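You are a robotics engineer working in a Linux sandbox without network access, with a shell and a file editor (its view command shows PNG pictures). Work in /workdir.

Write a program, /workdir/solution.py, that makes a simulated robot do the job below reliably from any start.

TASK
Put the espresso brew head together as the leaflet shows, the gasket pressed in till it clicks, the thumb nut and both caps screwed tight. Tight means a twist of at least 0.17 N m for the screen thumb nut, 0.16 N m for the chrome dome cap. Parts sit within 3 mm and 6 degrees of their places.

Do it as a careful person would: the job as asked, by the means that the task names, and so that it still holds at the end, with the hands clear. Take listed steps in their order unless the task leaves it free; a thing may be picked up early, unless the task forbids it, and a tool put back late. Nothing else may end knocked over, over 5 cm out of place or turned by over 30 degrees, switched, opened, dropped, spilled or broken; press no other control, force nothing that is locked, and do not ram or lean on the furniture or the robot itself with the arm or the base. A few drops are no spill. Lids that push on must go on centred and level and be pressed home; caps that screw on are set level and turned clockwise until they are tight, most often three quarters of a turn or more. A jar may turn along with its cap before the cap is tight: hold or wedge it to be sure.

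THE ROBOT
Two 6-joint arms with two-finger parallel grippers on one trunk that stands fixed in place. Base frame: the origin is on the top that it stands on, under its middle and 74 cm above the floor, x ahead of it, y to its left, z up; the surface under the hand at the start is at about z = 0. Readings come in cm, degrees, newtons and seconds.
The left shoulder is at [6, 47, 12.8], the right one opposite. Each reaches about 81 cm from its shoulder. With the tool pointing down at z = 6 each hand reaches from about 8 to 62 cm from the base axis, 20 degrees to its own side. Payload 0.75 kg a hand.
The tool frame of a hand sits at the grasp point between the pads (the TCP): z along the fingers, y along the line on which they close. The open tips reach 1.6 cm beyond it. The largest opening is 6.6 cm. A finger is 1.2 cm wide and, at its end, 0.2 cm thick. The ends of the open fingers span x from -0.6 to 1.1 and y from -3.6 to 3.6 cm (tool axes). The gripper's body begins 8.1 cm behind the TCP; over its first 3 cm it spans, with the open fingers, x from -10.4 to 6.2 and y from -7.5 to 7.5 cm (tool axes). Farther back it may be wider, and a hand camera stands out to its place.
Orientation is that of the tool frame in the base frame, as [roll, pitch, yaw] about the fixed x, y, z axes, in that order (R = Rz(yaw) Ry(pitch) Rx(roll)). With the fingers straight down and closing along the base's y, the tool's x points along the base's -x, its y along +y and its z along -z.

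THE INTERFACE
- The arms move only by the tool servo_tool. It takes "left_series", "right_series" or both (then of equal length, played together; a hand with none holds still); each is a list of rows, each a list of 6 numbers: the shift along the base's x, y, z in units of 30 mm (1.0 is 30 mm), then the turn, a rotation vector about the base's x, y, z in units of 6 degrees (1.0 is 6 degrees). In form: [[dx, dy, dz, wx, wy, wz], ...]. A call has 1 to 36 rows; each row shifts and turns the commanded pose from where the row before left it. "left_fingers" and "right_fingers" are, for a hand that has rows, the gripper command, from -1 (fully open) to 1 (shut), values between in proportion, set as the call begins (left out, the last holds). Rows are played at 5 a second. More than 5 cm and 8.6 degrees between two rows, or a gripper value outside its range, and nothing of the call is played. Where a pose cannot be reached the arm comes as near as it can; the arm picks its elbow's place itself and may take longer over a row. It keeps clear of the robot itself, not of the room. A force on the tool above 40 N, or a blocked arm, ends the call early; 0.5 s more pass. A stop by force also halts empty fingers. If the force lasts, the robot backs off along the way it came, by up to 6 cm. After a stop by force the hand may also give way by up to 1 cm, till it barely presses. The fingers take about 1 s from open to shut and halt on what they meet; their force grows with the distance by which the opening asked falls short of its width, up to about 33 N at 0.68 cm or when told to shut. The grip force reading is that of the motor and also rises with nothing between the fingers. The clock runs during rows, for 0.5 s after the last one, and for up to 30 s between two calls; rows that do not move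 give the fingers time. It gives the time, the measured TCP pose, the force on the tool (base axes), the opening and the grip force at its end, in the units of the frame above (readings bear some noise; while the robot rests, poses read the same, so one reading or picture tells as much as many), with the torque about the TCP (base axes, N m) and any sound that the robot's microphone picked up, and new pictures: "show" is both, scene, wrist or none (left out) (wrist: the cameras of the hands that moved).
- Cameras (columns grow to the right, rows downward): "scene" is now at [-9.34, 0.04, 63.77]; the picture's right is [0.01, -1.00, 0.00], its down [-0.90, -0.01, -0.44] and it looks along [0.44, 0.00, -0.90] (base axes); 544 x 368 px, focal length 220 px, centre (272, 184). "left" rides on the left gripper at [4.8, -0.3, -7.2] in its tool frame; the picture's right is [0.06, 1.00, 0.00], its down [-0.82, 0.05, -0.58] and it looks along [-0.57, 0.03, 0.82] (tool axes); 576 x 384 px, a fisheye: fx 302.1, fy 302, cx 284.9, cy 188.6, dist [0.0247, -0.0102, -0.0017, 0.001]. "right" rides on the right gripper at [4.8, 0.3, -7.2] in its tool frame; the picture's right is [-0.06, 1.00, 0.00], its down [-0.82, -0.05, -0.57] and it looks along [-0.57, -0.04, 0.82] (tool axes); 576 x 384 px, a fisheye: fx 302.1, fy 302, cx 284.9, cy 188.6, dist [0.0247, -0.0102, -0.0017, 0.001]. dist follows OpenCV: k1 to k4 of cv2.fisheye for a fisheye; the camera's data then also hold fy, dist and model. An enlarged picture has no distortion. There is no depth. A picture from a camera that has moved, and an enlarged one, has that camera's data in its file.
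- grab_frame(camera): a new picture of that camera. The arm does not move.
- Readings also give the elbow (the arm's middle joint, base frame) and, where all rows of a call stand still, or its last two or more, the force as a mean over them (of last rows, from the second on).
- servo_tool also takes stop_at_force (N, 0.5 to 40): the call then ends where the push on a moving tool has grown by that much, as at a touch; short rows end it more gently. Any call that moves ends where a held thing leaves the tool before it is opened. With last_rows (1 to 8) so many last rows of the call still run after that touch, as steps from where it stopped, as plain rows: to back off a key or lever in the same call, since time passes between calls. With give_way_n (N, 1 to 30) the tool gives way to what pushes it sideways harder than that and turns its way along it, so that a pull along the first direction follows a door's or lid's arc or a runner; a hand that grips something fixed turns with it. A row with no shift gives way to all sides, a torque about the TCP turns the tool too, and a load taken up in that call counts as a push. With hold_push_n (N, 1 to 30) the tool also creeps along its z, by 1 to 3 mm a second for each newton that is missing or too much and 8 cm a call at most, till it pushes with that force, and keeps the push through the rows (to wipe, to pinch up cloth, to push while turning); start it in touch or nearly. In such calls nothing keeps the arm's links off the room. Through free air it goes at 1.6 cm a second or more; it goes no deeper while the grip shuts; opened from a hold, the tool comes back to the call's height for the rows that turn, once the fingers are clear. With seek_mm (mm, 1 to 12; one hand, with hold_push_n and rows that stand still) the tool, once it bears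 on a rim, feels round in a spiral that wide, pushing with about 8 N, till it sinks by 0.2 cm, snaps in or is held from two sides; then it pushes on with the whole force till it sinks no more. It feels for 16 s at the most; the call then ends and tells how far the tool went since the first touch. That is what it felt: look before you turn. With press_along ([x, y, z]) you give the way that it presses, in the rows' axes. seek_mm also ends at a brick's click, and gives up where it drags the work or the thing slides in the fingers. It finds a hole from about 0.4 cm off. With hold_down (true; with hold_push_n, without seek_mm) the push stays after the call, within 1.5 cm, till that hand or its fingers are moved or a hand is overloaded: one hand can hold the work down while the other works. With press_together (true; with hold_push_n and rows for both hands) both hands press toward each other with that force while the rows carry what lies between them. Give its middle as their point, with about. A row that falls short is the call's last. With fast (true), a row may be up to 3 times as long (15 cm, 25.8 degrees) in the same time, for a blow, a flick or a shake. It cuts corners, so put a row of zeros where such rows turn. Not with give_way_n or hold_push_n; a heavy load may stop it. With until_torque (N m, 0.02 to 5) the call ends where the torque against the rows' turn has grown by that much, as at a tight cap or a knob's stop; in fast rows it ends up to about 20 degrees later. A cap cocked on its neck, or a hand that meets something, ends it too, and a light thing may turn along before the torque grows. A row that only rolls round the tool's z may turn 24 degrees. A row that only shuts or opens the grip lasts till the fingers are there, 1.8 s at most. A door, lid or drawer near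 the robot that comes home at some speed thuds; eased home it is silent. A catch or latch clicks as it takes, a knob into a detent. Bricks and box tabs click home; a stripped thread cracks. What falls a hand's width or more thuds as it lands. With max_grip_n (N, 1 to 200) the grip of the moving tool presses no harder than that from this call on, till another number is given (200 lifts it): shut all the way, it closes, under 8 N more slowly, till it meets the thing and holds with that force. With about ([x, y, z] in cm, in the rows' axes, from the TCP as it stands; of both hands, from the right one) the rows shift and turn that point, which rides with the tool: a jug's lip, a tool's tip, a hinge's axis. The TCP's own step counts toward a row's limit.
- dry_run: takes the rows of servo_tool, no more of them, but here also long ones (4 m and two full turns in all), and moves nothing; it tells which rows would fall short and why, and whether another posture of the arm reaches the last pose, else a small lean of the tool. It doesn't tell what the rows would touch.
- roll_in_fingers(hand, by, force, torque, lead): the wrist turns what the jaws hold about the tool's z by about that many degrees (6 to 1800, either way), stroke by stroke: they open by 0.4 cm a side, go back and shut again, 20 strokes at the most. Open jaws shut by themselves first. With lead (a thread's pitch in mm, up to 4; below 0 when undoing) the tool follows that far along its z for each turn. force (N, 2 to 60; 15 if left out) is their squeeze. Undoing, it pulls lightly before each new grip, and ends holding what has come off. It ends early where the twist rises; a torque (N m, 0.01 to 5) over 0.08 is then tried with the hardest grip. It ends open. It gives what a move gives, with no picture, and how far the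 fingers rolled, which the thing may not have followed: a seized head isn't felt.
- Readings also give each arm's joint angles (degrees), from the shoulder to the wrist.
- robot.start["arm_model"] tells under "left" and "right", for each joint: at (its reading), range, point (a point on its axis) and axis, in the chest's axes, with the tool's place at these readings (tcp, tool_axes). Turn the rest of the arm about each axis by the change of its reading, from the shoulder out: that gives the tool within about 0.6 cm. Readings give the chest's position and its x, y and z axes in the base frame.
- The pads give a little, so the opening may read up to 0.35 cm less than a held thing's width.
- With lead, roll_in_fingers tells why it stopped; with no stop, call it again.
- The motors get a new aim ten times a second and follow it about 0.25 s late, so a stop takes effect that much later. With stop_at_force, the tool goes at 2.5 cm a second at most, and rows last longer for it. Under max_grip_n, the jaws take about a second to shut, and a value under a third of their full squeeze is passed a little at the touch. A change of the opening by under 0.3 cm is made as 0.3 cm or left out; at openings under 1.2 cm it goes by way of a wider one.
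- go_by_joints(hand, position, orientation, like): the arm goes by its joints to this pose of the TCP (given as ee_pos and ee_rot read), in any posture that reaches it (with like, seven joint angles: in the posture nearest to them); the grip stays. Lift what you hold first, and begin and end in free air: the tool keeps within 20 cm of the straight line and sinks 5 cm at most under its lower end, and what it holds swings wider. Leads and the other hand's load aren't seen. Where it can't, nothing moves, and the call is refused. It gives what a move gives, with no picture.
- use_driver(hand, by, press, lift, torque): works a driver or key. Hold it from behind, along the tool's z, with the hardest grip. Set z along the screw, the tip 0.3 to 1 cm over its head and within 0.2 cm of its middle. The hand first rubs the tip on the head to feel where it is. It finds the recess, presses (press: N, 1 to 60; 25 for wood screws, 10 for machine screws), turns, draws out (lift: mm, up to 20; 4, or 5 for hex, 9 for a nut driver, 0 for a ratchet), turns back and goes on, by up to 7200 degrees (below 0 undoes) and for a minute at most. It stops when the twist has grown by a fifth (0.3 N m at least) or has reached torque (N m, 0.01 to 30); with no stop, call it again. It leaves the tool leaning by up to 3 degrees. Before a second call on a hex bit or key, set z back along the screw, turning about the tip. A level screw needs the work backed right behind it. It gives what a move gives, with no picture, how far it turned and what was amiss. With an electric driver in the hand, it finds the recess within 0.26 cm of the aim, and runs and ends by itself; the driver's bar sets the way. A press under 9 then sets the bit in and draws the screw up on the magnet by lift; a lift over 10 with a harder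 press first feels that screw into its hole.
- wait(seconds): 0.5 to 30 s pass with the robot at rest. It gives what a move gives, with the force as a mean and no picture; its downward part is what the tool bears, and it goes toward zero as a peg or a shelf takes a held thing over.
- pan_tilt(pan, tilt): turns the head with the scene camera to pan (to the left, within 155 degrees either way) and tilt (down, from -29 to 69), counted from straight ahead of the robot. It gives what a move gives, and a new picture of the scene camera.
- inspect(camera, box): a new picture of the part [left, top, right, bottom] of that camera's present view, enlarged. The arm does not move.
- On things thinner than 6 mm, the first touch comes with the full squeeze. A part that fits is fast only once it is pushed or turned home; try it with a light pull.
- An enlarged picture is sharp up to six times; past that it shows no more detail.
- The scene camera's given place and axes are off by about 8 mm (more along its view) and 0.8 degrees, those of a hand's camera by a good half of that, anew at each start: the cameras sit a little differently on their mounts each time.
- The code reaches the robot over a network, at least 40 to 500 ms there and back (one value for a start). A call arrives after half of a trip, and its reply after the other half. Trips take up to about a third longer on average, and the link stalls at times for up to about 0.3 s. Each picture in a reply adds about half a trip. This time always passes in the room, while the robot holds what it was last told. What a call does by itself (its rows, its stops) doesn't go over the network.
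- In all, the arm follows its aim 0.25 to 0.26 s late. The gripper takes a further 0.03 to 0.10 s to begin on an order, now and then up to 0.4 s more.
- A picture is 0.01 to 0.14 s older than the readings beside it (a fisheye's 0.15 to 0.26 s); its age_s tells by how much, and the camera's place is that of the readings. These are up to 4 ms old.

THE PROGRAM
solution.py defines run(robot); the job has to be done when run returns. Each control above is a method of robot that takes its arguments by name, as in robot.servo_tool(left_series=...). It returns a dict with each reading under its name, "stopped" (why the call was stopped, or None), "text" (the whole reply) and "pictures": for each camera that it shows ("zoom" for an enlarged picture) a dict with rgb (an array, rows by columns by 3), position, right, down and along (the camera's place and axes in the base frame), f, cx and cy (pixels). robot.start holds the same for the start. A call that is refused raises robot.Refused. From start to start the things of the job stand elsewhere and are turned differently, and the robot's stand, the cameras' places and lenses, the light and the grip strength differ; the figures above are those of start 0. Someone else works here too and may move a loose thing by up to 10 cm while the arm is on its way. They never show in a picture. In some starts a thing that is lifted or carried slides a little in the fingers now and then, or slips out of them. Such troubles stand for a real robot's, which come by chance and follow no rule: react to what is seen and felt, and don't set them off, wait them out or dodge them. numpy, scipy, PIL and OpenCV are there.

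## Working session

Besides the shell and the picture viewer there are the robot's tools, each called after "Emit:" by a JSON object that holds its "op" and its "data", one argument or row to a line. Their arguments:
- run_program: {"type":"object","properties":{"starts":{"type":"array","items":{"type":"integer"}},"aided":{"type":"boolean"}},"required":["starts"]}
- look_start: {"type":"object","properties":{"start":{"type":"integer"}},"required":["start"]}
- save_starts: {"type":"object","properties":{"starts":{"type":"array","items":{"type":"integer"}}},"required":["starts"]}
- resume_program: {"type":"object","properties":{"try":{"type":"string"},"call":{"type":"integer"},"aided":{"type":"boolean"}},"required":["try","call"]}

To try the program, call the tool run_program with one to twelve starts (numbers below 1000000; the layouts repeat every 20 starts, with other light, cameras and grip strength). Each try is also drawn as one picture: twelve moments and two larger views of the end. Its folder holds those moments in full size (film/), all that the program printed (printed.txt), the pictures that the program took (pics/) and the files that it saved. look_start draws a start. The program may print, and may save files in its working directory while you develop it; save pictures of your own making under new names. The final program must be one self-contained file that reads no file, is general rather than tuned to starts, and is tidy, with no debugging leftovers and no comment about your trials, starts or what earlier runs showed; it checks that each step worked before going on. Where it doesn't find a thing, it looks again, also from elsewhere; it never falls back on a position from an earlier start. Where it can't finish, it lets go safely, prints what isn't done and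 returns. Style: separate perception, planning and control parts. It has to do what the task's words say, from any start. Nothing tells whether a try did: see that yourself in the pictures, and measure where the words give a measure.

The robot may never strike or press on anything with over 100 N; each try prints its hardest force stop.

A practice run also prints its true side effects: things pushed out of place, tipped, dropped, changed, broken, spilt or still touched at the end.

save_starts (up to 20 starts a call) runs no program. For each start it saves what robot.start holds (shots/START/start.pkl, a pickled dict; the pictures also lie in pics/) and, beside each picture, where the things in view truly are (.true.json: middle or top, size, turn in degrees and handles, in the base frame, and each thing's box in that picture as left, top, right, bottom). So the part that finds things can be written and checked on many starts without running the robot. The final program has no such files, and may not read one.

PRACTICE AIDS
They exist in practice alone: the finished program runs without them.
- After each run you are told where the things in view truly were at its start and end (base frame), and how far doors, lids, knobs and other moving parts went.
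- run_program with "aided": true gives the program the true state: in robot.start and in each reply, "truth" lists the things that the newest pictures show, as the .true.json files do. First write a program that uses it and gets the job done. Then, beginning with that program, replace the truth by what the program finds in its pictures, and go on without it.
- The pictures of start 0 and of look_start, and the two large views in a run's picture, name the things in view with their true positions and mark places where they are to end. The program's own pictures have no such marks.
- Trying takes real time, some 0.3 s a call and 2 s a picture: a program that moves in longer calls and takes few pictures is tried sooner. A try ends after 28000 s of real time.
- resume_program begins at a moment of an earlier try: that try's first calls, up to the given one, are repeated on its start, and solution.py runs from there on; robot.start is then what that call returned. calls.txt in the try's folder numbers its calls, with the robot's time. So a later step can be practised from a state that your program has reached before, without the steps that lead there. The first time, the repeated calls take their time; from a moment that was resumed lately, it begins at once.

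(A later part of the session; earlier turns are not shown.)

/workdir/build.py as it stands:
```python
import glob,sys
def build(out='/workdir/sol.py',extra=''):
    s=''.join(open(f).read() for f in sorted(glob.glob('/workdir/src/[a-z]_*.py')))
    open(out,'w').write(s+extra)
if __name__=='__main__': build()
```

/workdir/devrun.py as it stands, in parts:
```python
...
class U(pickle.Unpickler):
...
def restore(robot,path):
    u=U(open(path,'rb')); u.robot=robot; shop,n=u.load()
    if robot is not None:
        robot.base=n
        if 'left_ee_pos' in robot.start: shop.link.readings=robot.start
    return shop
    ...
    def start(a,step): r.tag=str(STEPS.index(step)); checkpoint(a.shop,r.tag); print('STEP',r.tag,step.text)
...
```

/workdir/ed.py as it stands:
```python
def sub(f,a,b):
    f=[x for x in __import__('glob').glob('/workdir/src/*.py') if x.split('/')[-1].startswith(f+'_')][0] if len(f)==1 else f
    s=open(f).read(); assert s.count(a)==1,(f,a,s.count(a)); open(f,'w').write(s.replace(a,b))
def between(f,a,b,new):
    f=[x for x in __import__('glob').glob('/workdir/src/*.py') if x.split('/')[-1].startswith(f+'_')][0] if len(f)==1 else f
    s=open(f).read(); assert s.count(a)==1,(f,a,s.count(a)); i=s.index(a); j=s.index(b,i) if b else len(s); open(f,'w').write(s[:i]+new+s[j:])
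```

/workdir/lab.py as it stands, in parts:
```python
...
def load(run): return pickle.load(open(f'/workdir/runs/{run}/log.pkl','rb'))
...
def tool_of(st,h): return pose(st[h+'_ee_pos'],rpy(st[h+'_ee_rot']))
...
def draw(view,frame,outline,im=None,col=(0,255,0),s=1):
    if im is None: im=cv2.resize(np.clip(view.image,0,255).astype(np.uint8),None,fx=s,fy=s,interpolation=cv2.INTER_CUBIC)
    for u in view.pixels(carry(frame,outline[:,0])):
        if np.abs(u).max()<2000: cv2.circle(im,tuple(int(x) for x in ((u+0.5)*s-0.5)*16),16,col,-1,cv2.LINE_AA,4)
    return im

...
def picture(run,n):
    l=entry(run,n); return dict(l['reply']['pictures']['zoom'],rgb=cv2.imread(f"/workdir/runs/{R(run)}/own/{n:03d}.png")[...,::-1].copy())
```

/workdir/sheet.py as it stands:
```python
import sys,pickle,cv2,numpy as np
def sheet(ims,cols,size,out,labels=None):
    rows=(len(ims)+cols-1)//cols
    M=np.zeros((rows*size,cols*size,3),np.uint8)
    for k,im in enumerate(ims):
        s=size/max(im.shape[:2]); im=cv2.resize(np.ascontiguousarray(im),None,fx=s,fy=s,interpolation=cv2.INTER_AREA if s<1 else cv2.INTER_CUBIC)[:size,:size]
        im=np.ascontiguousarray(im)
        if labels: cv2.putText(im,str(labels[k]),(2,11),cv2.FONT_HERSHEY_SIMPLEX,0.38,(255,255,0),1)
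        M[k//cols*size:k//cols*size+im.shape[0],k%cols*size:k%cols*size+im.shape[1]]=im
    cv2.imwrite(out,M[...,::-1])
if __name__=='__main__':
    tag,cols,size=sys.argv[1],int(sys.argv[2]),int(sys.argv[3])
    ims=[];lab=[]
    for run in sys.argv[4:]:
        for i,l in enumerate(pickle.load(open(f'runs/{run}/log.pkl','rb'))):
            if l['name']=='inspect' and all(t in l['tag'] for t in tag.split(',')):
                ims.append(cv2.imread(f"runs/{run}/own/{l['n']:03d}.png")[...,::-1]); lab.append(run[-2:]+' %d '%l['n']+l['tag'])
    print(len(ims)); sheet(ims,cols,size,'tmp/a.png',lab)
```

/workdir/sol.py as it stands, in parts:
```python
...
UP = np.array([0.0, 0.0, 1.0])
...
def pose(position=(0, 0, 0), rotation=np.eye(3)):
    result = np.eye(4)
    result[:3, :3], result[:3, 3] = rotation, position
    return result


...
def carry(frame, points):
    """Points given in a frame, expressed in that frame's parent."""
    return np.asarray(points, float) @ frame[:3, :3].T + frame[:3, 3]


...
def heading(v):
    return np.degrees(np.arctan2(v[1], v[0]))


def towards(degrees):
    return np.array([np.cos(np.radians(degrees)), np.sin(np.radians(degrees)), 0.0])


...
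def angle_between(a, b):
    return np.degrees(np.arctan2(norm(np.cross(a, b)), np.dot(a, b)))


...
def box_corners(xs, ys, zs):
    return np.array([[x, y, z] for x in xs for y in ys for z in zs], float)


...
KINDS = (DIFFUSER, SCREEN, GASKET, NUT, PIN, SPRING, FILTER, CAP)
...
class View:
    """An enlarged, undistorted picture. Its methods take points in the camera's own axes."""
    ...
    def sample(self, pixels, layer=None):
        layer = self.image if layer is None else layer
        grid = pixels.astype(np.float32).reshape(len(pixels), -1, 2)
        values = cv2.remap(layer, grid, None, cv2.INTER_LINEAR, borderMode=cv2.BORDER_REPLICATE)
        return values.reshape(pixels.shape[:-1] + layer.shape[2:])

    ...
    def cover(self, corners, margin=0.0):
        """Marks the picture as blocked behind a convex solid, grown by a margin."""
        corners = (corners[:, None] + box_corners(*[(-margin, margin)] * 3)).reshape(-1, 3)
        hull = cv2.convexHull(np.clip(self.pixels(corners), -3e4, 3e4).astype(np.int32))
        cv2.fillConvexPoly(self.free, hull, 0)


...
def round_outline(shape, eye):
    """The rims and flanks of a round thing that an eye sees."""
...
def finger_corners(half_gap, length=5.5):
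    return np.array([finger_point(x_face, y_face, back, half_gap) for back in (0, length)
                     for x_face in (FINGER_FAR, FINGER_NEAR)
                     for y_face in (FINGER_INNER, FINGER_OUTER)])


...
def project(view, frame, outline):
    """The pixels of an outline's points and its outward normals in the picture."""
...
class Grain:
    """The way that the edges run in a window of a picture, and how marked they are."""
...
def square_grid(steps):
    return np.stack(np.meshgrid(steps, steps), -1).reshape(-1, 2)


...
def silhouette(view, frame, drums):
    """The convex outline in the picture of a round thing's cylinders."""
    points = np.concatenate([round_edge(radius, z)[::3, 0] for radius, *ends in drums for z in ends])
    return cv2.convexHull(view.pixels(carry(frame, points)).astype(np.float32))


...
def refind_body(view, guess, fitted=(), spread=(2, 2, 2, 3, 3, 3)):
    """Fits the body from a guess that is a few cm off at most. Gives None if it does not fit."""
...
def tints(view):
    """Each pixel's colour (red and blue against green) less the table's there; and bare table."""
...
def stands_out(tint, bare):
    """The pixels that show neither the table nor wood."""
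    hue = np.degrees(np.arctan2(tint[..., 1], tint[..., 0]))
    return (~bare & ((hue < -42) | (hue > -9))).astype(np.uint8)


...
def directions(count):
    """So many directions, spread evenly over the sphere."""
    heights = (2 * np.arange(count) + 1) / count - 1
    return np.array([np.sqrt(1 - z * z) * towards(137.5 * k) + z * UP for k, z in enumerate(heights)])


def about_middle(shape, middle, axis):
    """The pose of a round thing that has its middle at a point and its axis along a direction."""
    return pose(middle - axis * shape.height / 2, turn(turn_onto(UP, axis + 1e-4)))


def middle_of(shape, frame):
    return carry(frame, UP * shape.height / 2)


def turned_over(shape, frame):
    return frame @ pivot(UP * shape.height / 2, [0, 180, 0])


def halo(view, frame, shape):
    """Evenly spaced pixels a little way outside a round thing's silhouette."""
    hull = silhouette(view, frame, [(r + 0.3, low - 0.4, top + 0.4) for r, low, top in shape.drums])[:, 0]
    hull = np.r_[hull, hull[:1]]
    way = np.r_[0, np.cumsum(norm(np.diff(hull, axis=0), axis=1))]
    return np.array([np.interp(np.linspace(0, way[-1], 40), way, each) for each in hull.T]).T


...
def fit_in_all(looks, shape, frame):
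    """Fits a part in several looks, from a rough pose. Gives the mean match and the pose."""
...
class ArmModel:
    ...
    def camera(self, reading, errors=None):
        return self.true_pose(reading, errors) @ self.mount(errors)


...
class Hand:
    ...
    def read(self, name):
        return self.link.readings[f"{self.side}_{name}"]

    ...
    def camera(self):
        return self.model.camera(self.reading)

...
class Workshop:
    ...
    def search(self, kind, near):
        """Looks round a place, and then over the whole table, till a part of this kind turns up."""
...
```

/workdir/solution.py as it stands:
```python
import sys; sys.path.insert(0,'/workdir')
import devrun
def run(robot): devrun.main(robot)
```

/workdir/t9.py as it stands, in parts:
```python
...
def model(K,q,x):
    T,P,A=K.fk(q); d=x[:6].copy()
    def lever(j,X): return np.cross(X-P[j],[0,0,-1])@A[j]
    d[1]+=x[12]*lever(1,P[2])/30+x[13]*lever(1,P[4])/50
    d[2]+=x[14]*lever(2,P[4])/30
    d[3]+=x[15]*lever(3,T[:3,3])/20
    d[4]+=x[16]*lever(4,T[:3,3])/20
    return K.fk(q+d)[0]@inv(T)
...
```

```bash
cd /workdir; cat > /tmp/e.py <<'EOF'
from ed import *
between('c','''        self.strength = norm(self.layer, axis=-1)''','''def square_grid''','''
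    def along(self, frame, outline, shifts):
        """For each shift in the picture, how well its edges run along an outline (-1 to 1)."""
        pixels, normals = project(self.view, frame, outline)
        doubled = np.c_[normals[:, 0] ** 2 - normals[:, 1] ** 2, 2 * normals[:, 0] * normals[:, 1]]
        found = self.view.sample(np.float32(pixels - self.corner) + np.float32(shifts[:, None]), self.layer)
        return found.reshape(len(shifts), -1) @ np.float32(doubled.ravel()) / len(pixels)


''')
between('e','def halo(','def fit_in_all','''def band(view, frame, shape, margin):
    """Evenly spaced pixels round a thing's silhouette, a margin outside it or (negative) inside."""
    drums = [(r + margin, low - margin, top + margin) for r, low, top in shape.drums]
    hull = silhouette(view, frame, drums)[:, 0]
    hull = np.r_[hull, hull[:1]]
    way = np.r_[0, np.cumsum(norm(np.diff(hull, axis=0), axis=1))]
    return np.float32([np.interp(np.linspace(0, way[-1], 30), way, each) for each in hull.T]).T


class Scan:
    """Scores a round part's poses in one picture, for all shifts of its middle from a point."""

    STEP, BLUR = 0.14, 0.07

    def __init__(self, view, camera, shape, middle, offsets):
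        self.view, self.camera, self.shape = view, camera, shape
        seen = carry(inv(camera), middle)
        size, pixel = view.focal / seen[2], view.pixels(seen)
        moved = (view.pixels(carry(inv(camera), middle + offsets)) - pixel) / size
        self.steps = np.arange(-np.abs(moved).max(), np.abs(moved).max() + self.STEP, self.STEP)
        self.cells = np.round((moved - self.steps[0]) / self.STEP).astype(int) @ [1, len(self.steps)]
        self.shifts = np.float32(size * square_grid(self.steps))
        extent = size * (self.steps[-1] + shape.radius + shape.height / 2)
        self.grain = Grain(view, pixel - extent, pixel + extent, self.BLUR * size)
        self.solid = cv2.GaussianBlur(np.float32(stands_out(*tints(view)) * view.free), (0, 0), self.BLUR * size)

    def scores(self, frame):
        """Edges have to run along its outline, and the background has to end there."""
        seen = inv(self.camera) @ frame
        outline = round_outline(self.shape, inv(seen)[:3, 3])
        inside, outside = (self.view.sample(band(self.view, seen, self.shape, margin) + self.shifts[:, None],
                                            self.solid).mean(1) for margin in (-0.15, 0.25))
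        scores = self.grain.along(seen, outline[::len(outline) // 90 + 1], self.shifts) + W * (inside - outside)
        return cv2.dilate(scores.reshape(len(self.steps), -1), np.ones((3, 3))).ravel()[self.cells]

W=0.5
def rough_poses(looks, shape, middle, reach):
    """For many axes, where near a point a part fits all looks best, as (score, pose)."""
    offsets = box_corners(*[np.arange(-reach, reach, 0.15)] * 2, np.arange(-1.0, 1.1, 0.25))
    scans = [Scan(view, camera, shape.from_afar, middle, offsets) for view, camera in looks]
    found = []
    for axis in [UP, -UP, *(towards(yaw) for yaw in range(0, 360, 10)), *directions(110)]:
        frame = about_middle(shape, middle, axis)
        scores = np.mean([scan.scores(frame) for scan in scans], axis=0)
        found.append((scores.max(), pose(offsets[scores.argmax()]) @ frame))
    return sorted(found, key=lambda each: -each[0])


''')
EOF
PYTHONPATH=. python3 /tmp/e.py; cat > y1.py <<'EOF'
from lab import *
from multiprocessing import Pool
cv2.setNumThreads(1)
K={k.name:k for k in KINDS}
def cases():
    return [(s,d) for s in (6,12,13,2,7) for d in pickle.load(open(f'runs/035_start{s}/drops.pkl','rb')) if d['views']]
def get(s,d):
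    looks=[]
    for n,side,cam,mount in d['views']:
        view=View(picture(f'035_{s}',n))
        for half in(-3.3,3.3): view.cover(carry(inv(mount),finger_corners(half)),0.06)
        looks.append((view,cam))
    return looks
def one(a):
    s,d=a; k=K[d['kind']]; looks=get(s,d); rng=np.random.default_rng(0)
    c=np.array(d['truth']['centre']); g=c+np.r_[rng.uniform(-1,1,2),rng.uniform(-.5,.5)]
    t=time.time(); R_=rough_poses(looks,k.shape,g,1.6); t=time.time()-t
    def desc(w): return 'off %.1f t%.0f d%.0f'%(norm(middle_of(k.shape,w)-c),angle_between(w[:3,2],UP),heading(w[:3,2]))
    top=[]
    for sc,f in R_:
        if len(top)<3 and all(abs(f[:3,2]@o[:3,2])<0.9 for _,o in top): top.append((sc,f))
    F=[[fit_in_all(looks,k.shape,x) for x in (f,turned_over(k.shape,f))] for _,f in top]
    txt='%d %s %d T%d %.1fs'%(s,k.name[-6:],len(looks),d['truth']['tilt'],t)
    for (sc,f),ff in zip(top,F): txt+=' | %.2f %s: %.2f %.2f %s'%(sc,desc(f),ff[0][0],ff[1][0],desc(max(ff,key=lambda x:x[0])[1]))
    w=max(F[0],key=lambda x:x[0])[1]; ims=[]
    for v,cam in (looks*3)[:3]:
        fr=inv(cam)@w; ims.append(draw(v,fr,round_outline(k.shape.from_afar,inv(fr)[:3,3])[::2]))
    return txt,ims,'%d %s'%(s,k.name[-6:])
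if __name__=='__main__':
    out=Pool(2).map(one,cases())
    for o in out: print(o[0])
    sheet([i for o in out for i in o[1]],9,165,'tmp/a.png',[o[2] for o in out for i in o[1]])
EOF
time python3 y1.py
```

```text
6 screen 3 T0 3.0s | 1.21 off 0.7 t0 d45: 0.75 0.45 off 0.6 t1 d90 | 1.13 off 0.6 t154 d-32: 0.31 0.34 off 0.5 t23 d146 | 1.05 off 0.9 t150 d-117: 0.37 0.31 off 0.5 t155 d-119
6 gasket 3 T0 3.5s | 1.28 off 0.8 t0 d45: 0.89 0.84 off 0.6 t0 d24 | 1.21 off 0.7 t28 d122: 0.30 0.33 off 0.6 t153 d-47 | 1.14 off 0.6 t150 d-117: 0.30 0.30 off 0.6 t148 d-112
6 mb nut 3 T90 2.9s | 0.92 off 0.5 t90 d-150: 0.62 0.43 off 0.5 t90 d-146 | 0.70 off 0.6 t141 d-150: 0.34 0.28 off 0.6 t138 d-149 | 0.69 off 0.5 t152 d105: 0.31 0.30 off 0.4 t150 d102
6 ve pin 3 T98 2.7s | 0.75 off 0.3 t111 d132: 0.42 0.24 off 0.3 t109 d132 | 0.72 off 1.5 t172 d0: 0.26 0.24 off 1.7 t171 d-20 | 0.66 off 1.5 t137 d125: 0.26 0.23 off 1.2 t137 d122
6 spring 3 T90 1.8s | 0.60 off 0.5 t90 d-20: 0.46 0.46 off 0.7 t90 d161 | 0.59 off 1.5 t167 d137: 0.40 0.45 off 1.5 t13 d-43 | 0.57 off 0.5 t44 d-35: 0.36 0.37 off 0.8 t137 d145
6 filter 1 T90 0.7s | 0.91 off 1.2 t85 d-168: 0.52 0.49 off 0.7 t85 d-168 | 0.79 off 2.2 t28 d122: 0.28 0.28 off 2.1 t28 d122 | 0.76 off 1.2 t58 d30: 0.44 0.49 off 1.0 t125 d-152
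6 me cap 3 T52 3.2s | 0.59 off 0.5 t128 d8: 0.36 0.65 off 0.2 t52 d-179 | 0.53 off 1.6 t0 d45: 0.29 0.26 off 1.7 t1 d-123 | 0.52 off 1.2 t44 d-35: 0.25 0.24 off 1.1 t46 d-33
12 ffuser 3 T180 3.1s | 1.19 off 0.4 t180 d45: 0.86 0.85 off 0.3 t180 d-47 | 1.01 off 0.4 t154 d-32: 0.35 0.36 off 0.4 t14 d147 | 0.99 off 0.6 t150 d-117: 0.41 0.36 off 0.3 t167 d-125
12 screen 3 T116 3.0s | 0.61 off 0.7 t115 d-57: 0.38 0.32 off 0.4 t116 d-49 | 0.53 off 1.0 t121 d-25: 0.28 0.28 off 0.9 t58 d150 | 0.51 off 0.9 t144 d-65: 0.27 0.31 off 1.0 t37 d119
12 gasket 3 T0 2.9s | 1.29 off 0.2 t13 d90: 0.78 0.74 off 0.5 t1 d112 | 1.17 off 0.6 t159 d52: 0.31 0.32 off 0.4 t14 d-134 | 1.02 off 0.6 t38 d155: 0.24 0.28 off 0.5 t144 d-25
13 ffuser 3 T90 2.9s | 0.93 off 0.4 t82 d-115: 0.31 0.27 off 0.4 t80 d-115 | 0.70 off 1.5 t144 d-65: 0.14 0.15 off 1.7 t34 d115 | 0.69 off 1.2 t54 d82: 0.16 0.16 off 1.3 t48 d82
13 screen 3 T30 3.0s | 0.67 off 0.1 t28 d122: 0.54 0.36 off 0.3 t27 d101 | 0.59 off 0.4 t136 d-97: 0.32 0.34 off 0.7 t42 d83 | 0.58 off 0.5 t180 d45: 0.31 0.30 off 0.7 t177 d59
13 gasket 3 T0 3.4s | 1.29 off 0.4 t0 d45: 0.88 0.83 off 0.4 t0 d12 | 1.21 off 0.4 t154 d-32: 0.31 0.31 off 0.4 t25 d151 | 1.12 off 0.4 t150 d-117: 0.30 0.33 off 0.4 t30 d40
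13 ve pin 3 T98 2.5s | 0.81 off 0.2 t102 d152: 0.70 0.27 off 0.2 t98 d151 | 0.77 off 1.7 t172 d0: 0.24 0.21 off 1.6 t171 d-0 | 0.59 off 1.4 t152 d105: 0.23 0.19 off 1.4 t155 d108
13 filter 3 T90 2.7s | 0.94 off 0.2 t90 d-100: 0.64 0.69 off 0.2 t90 d84 | 0.69 off 0.2 t54 d82: 0.36 0.33 off 0.3 t56 d84 | 0.68 off 0.2 t59 d-107: 0.37 0.37 off 0.4 t120 d76
13 me cap 3 T90 3.0s | 0.67 off 0.2 t90 d-170: 0.38 0.35 off 0.5 t93 d-171 | 0.63 off 0.7 t46 d-173: 0.31 0.29 off 0.5 t45 d-171 | 0.63 off 0.3 t90 d100: 0.52 0.39 off 0.1 t90 d97
2 ffuser 3 T0 3.6s | 1.30 off 0.5 t180 d45: 0.87 0.87 off 0.4 t0 d173 | 1.04 off 0.3 t28 d122: 0.33 0.31 off 0.4 t14 d124 | 1.01 off 0.3 t150 d-117: 0.41 0.32 off 0.6 t168 d-103
7 ffuser 3 T0 2.7s | 1.23 off 0.4 t0 d45: 0.84 0.84 off 0.4 t180 d13 | 1.06 off 0.4 t154 d-32: 0.44 0.44 off 0.4 t169 d-49 | 1.01 off 0.7 t150 d-117: 0.43 0.36 off 0.6 t168 d-134
real	0m38.214s
user	1m6.297s
sys	0m0.709s
```

View /workdir/tmp/a.png

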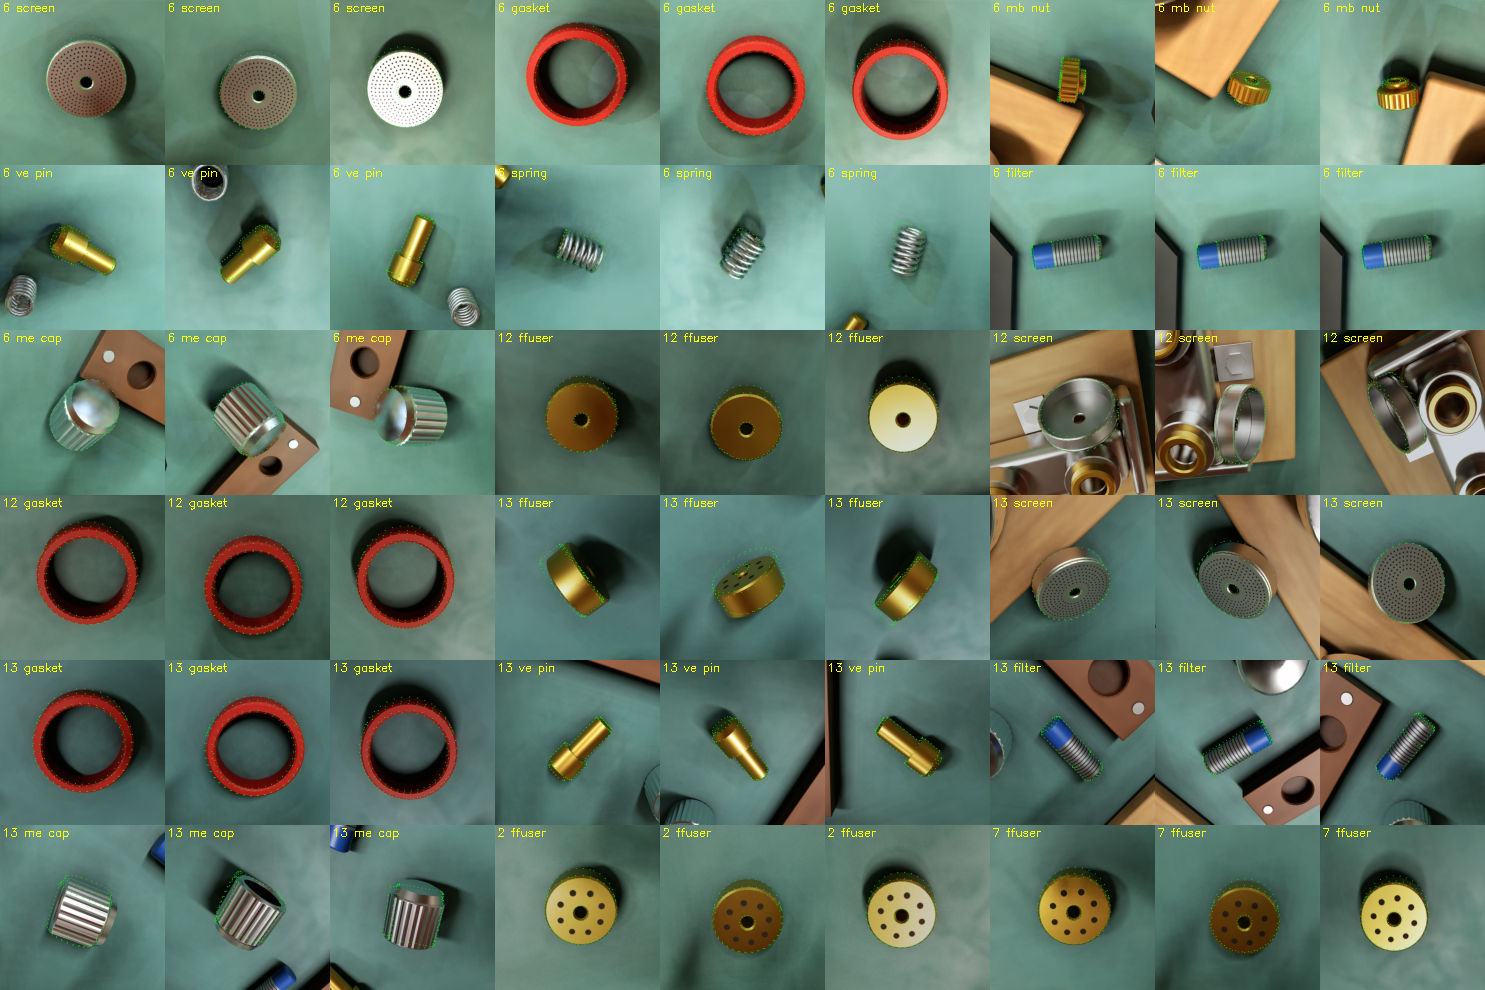

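```bash
cd /workdir; cat > y7.py <<'EOF'
from lab import *
import devrun
st=pickle.load(open('shots/0/start.pkl','rb'))
for j in st['arm_model']['right']['joints'] if 'joints' in st['arm_model']['right'] else st['arm_model']['right']: print(j)
run='037_start56'; shop=devrun.restore(None,f'runs/{run}/ck_0.pkl'); ims=[]
for l in load(run):
    if l['name']=='inspect' and 'calibrate' in l['tag'] and len(ims)<4:
        side=l['args']['camera']; h=shop.hands[side=='right']; cam=h.model.camera(tool_of(l['state'],side)); v=View(picture(run,l['n']))
        fit=refind_body(v,inv(cam)@shop.body)
        if fit is None: continue
        im=cv2.resize(picture(run,l['n'])['rgb'],None,fx=2,fy=2,interpolation=cv2.INTER_CUBIC)
        for lo,hi,col in(((-5.5,-2.2,1.8),(10.2,2.2,6.0),(0,255,0)),((9.8,-3.2,1.8),(11.2,3.2,6.5),(255,0,255))):
            C=box_corners(*zip(lo,hi)); U=(v.pixels(carry(fit.frame,C))*2).astype(int)
            for a in range(8):
                for b in(1,2,4):
                    if a&b: cv2.line(im,tuple(map(int,U[a])),tuple(map(int,U[a-b])),col,1)
        u=v.pixels(carry(fit.frame,[1,0,4]))*2; r=int(2*13*v.focal/fit.frame[2,3])
        ims.append(cv2.getRectSubPix(im,(2*r,2*r),tuple(map(float,u))))
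sheet(ims,2,600,'tmp/a.png')
EOF
python3 y7.py
```

```text
at
range
point
axis
slides
tcp
tool_axes
```

```bash
cd /workdir; python3 -c "
import pickle;st=pickle.load(open('shots/0/start.pkl','rb'));print(st['arm_model']['right']['range'],st['arm_model']['right']['at'])"
```

```text
[[-175.0, 175.0], [-104.0, 70.0], [0.0, 0.0], [2.0, 178.0], [-175.0, 175.0], [-105.0, 126.0], [-175.0, 175.0]] [61.11, 21.56, 0.0, 55.8, 0.07, 103.65, 60.88]
```

View /workdir/tmp/a.png

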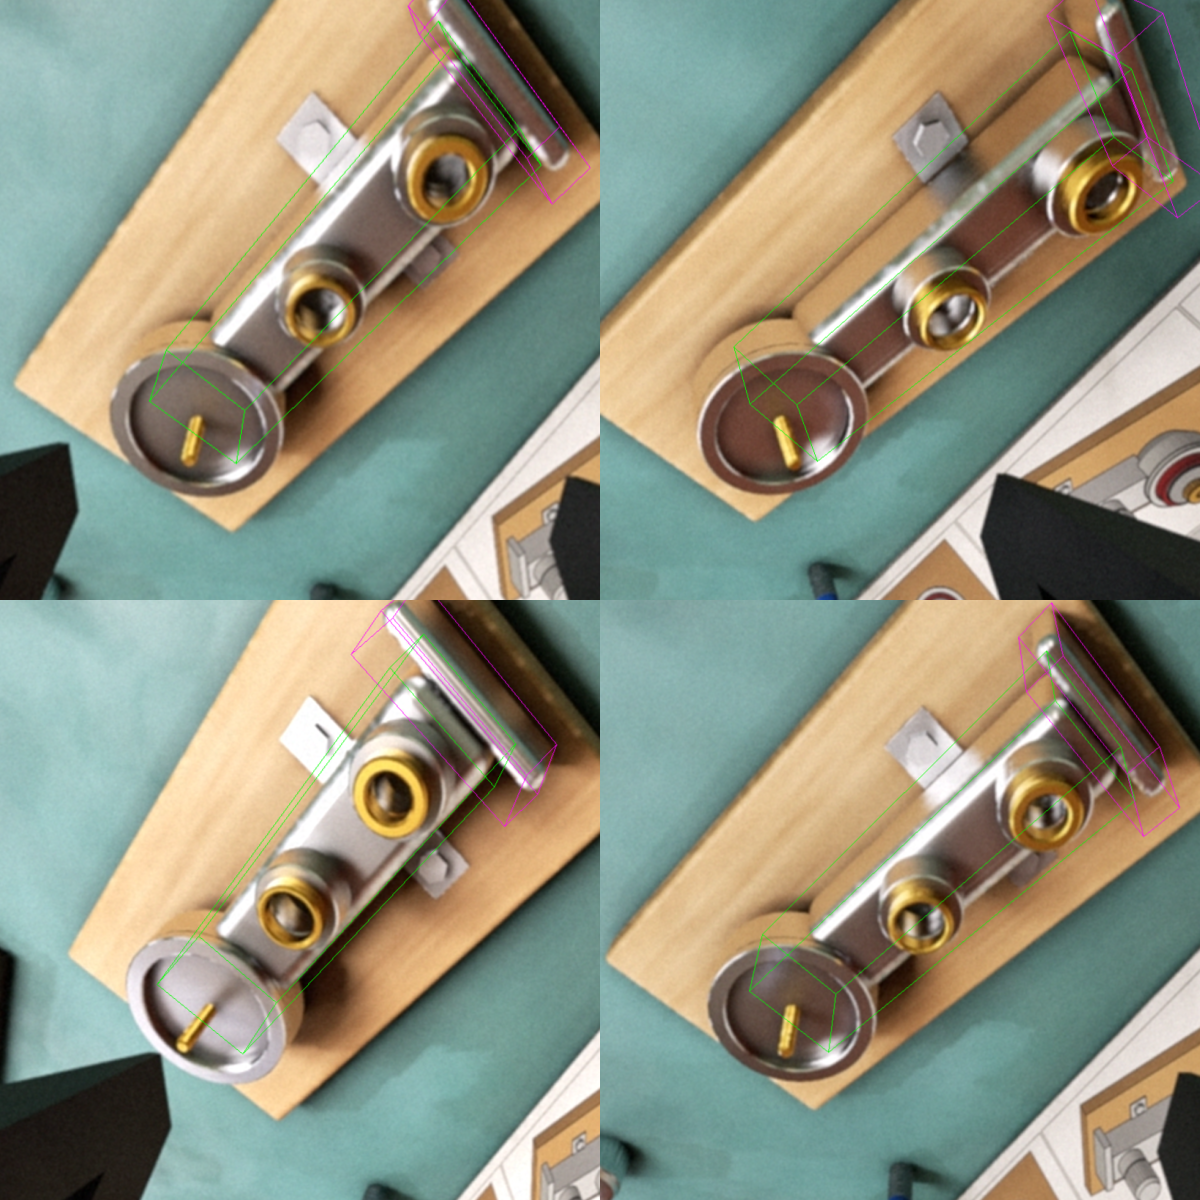

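```bash
cd /workdir; cat > st.py <<'EOF'
import sys,glob,re,collections,numpy as np
np.set_printoptions(precision=2,suppress=True,linewidth=200)
D=collections.defaultdict(list)
for d in sorted(sum((glob.glob(f'runs/{a}_*') for a in sys.argv[1:]),[])):
    L=open(d+'/printed.txt').read().split('\n'); st=None; lastob=None
    for l in L+['STEP 9']:
        if l.startswith('STEP'):
            if lastob: D['seat',st].append(lastob)
            st=int(l.split()[1]); lastob=None
        m=re.match(r'  \d+ (part|load|onbody) (\d\.\d+) (.*)',l)
        if m:
            D[m[1],st].append(float(m[2]))
            if m[1]=='onbody' and m[3][0]=='[':
                v=np.array(m[3][1:m[3].index(']')].split(),float); lastob=(np.hypot(*v[:2]),v[2],float(re.search(r'tilt (\S+)',m[3])[1]),float(m[2]))
for k in sorted(D):
    a=np.array(D[k])
    if k[0]=='seat': print(k,len(a),'xy max %.2f'%a[:,0].max(),'z',np.sort(a[:,1])[[0,1,len(a)//2,-2,-1]],'tilt %.1f'%a[:,2].max(),'match',np.sort(a[:,3])[:3])
    else: print(k,len(a),np.sort(a)[:7],'med %.2f'%np.median(a))
EOF
python3 st.py 037
```

```text
('load', 0) 28 [0.78 0.79 0.79 0.81 0.82 0.82 0.83] med 0.86
('load', 1) 28 [0.64 0.67 0.72 0.72 0.72 0.72 0.73] med 0.78
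('load', 2) 28 [0.65 0.77 0.8  0.81 0.81 0.82 0.82] med 0.85
('load', 3) 31 [0.7  0.71 0.74 0.75 0.75 0.76 0.76] med 0.81
('load', 4) 28 [0.77 0.8  0.81 0.81 0.82 0.84 0.84] med 0.90
('load', 5) 20 [0.47 0.47 0.48 0.52 0.52 0.54 0.57] med 0.61
('load', 6) 22 [0.47 0.51 0.58 0.64 0.67 0.68 0.69] med 0.74
('load', 7) 20 [0.68 0.69 0.71 0.72 0.72 0.74 0.74] med 0.76
('load', 8) 24 [0.64 0.69 0.69 0.69 0.69 0.7  0.74] med 0.79
('onbody', 0) 11 [0.67 0.77 0.78 0.78 0.79 0.8  0.82] med 0.80
('onbody', 1) 11 [0.65 0.69 0.7  0.7  0.72 0.73 0.74] med 0.73
('onbody', 2) 11 [0.53 0.71 0.73 0.73 0.74 0.74 0.75] med 0.74
('onbody', 3) 99 [0.73 0.73 0.73 0.73 0.73 0.74 0.74] med 0.79
('onbody', 4) 11 [0.79 0.81 0.81 0.81 0.83 0.83 0.88] med 0.83
('onbody', 5) 9 [0.58 0.58 0.62 0.64 0.64 0.66 0.69] med 0.64
('onbody', 6) 9 [0.76 0.79 0.82 0.86 0.86 0.87 0.87] med 0.86
('onbody', 7) 45 [0.63 0.67 0.68 0.68 0.69 0.7  0.71] med 0.75
('onbody', 8) 47 [0.64 0.69 0.7  0.7  0.71 0.71 0.71] med 0.77
('part', 0) 36 [0.   0.   0.8  0.81 0.81 0.83 0.83] med 0.88
('part', 1) 32 [0.   0.   0.58 0.59 0.61 0.61 0.62] med 0.72
('part', 2) 28 [0.79 0.83 0.83 0.84 0.85 0.85 0.85] med 0.88
('part', 3) 30 [0.   0.73 0.73 0.76 0.76 0.76 0.77] med 0.81
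('part', 4) 24 [0.81 0.85 0.86 0.89 0.89 0.9  0.91] med 0.93
('part', 5) 20 [0.56 0.57 0.57 0.58 0.59 0.59 0.6 ] med 0.62
('part', 6) 24 [0.5  0.59 0.59 0.6  0.66 0.66 0.73] med 0.79
('part', 7) 20 [0.72 0.72 0.73 0.73 0.73 0.74 0.74] med 0.76
('part', 8) 24 [0.48 0.67 0.67 0.69 0.71 0.71 0.71] med 0.73
('seat', 0) 11 xy max 0.08 z [-0.18 -0.15 -0.13 -0.11 -0.1 ] tilt 0.7 match [0.67 0.77 0.78]
('seat', 1) 11 xy max 0.10 z [-0.12 -0.04  0.01  0.03  0.03] tilt 2.3 match [0.65 0.69 0.7 ]
('seat', 2) 11 xy max 0.05 z [-0.22 -0.13 -0.08 -0.07 -0.04] tilt 1.7 match [0.53 0.71 0.73]
('seat', 3) 11 xy max 0.06 z [-0.13 -0.12 -0.08 -0.06 -0.05] tilt 0.5 match [0.76 0.77 0.79]
('seat', 4) 11 xy max 0.12 z [-0.15 -0.11 -0.08 -0.05 -0.04] tilt 1.0 match [0.79 0.81 0.81]
('seat', 5) 9 xy max 0.31 z [0.04 0.04 0.21 0.43 0.46] tilt 0.7 match [0.58 0.58 0.62]
('seat', 6) 9 xy max 0.09 z [-0.2  -0.15 -0.12 -0.09 -0.08] tilt 0.7 match [0.76 0.79 0.82]
('seat', 7) 9 xy max 0.19 z [-0.14 -0.11 -0.09 -0.04 -0.03] tilt 0.9 match [0.68 0.72 0.75]
('seat', 8) 9 xy max 0.27 z [-0.17 -0.11 -0.09 -0.04 -0.04] tilt 1.1 match [0.7  0.72 0.74]
```

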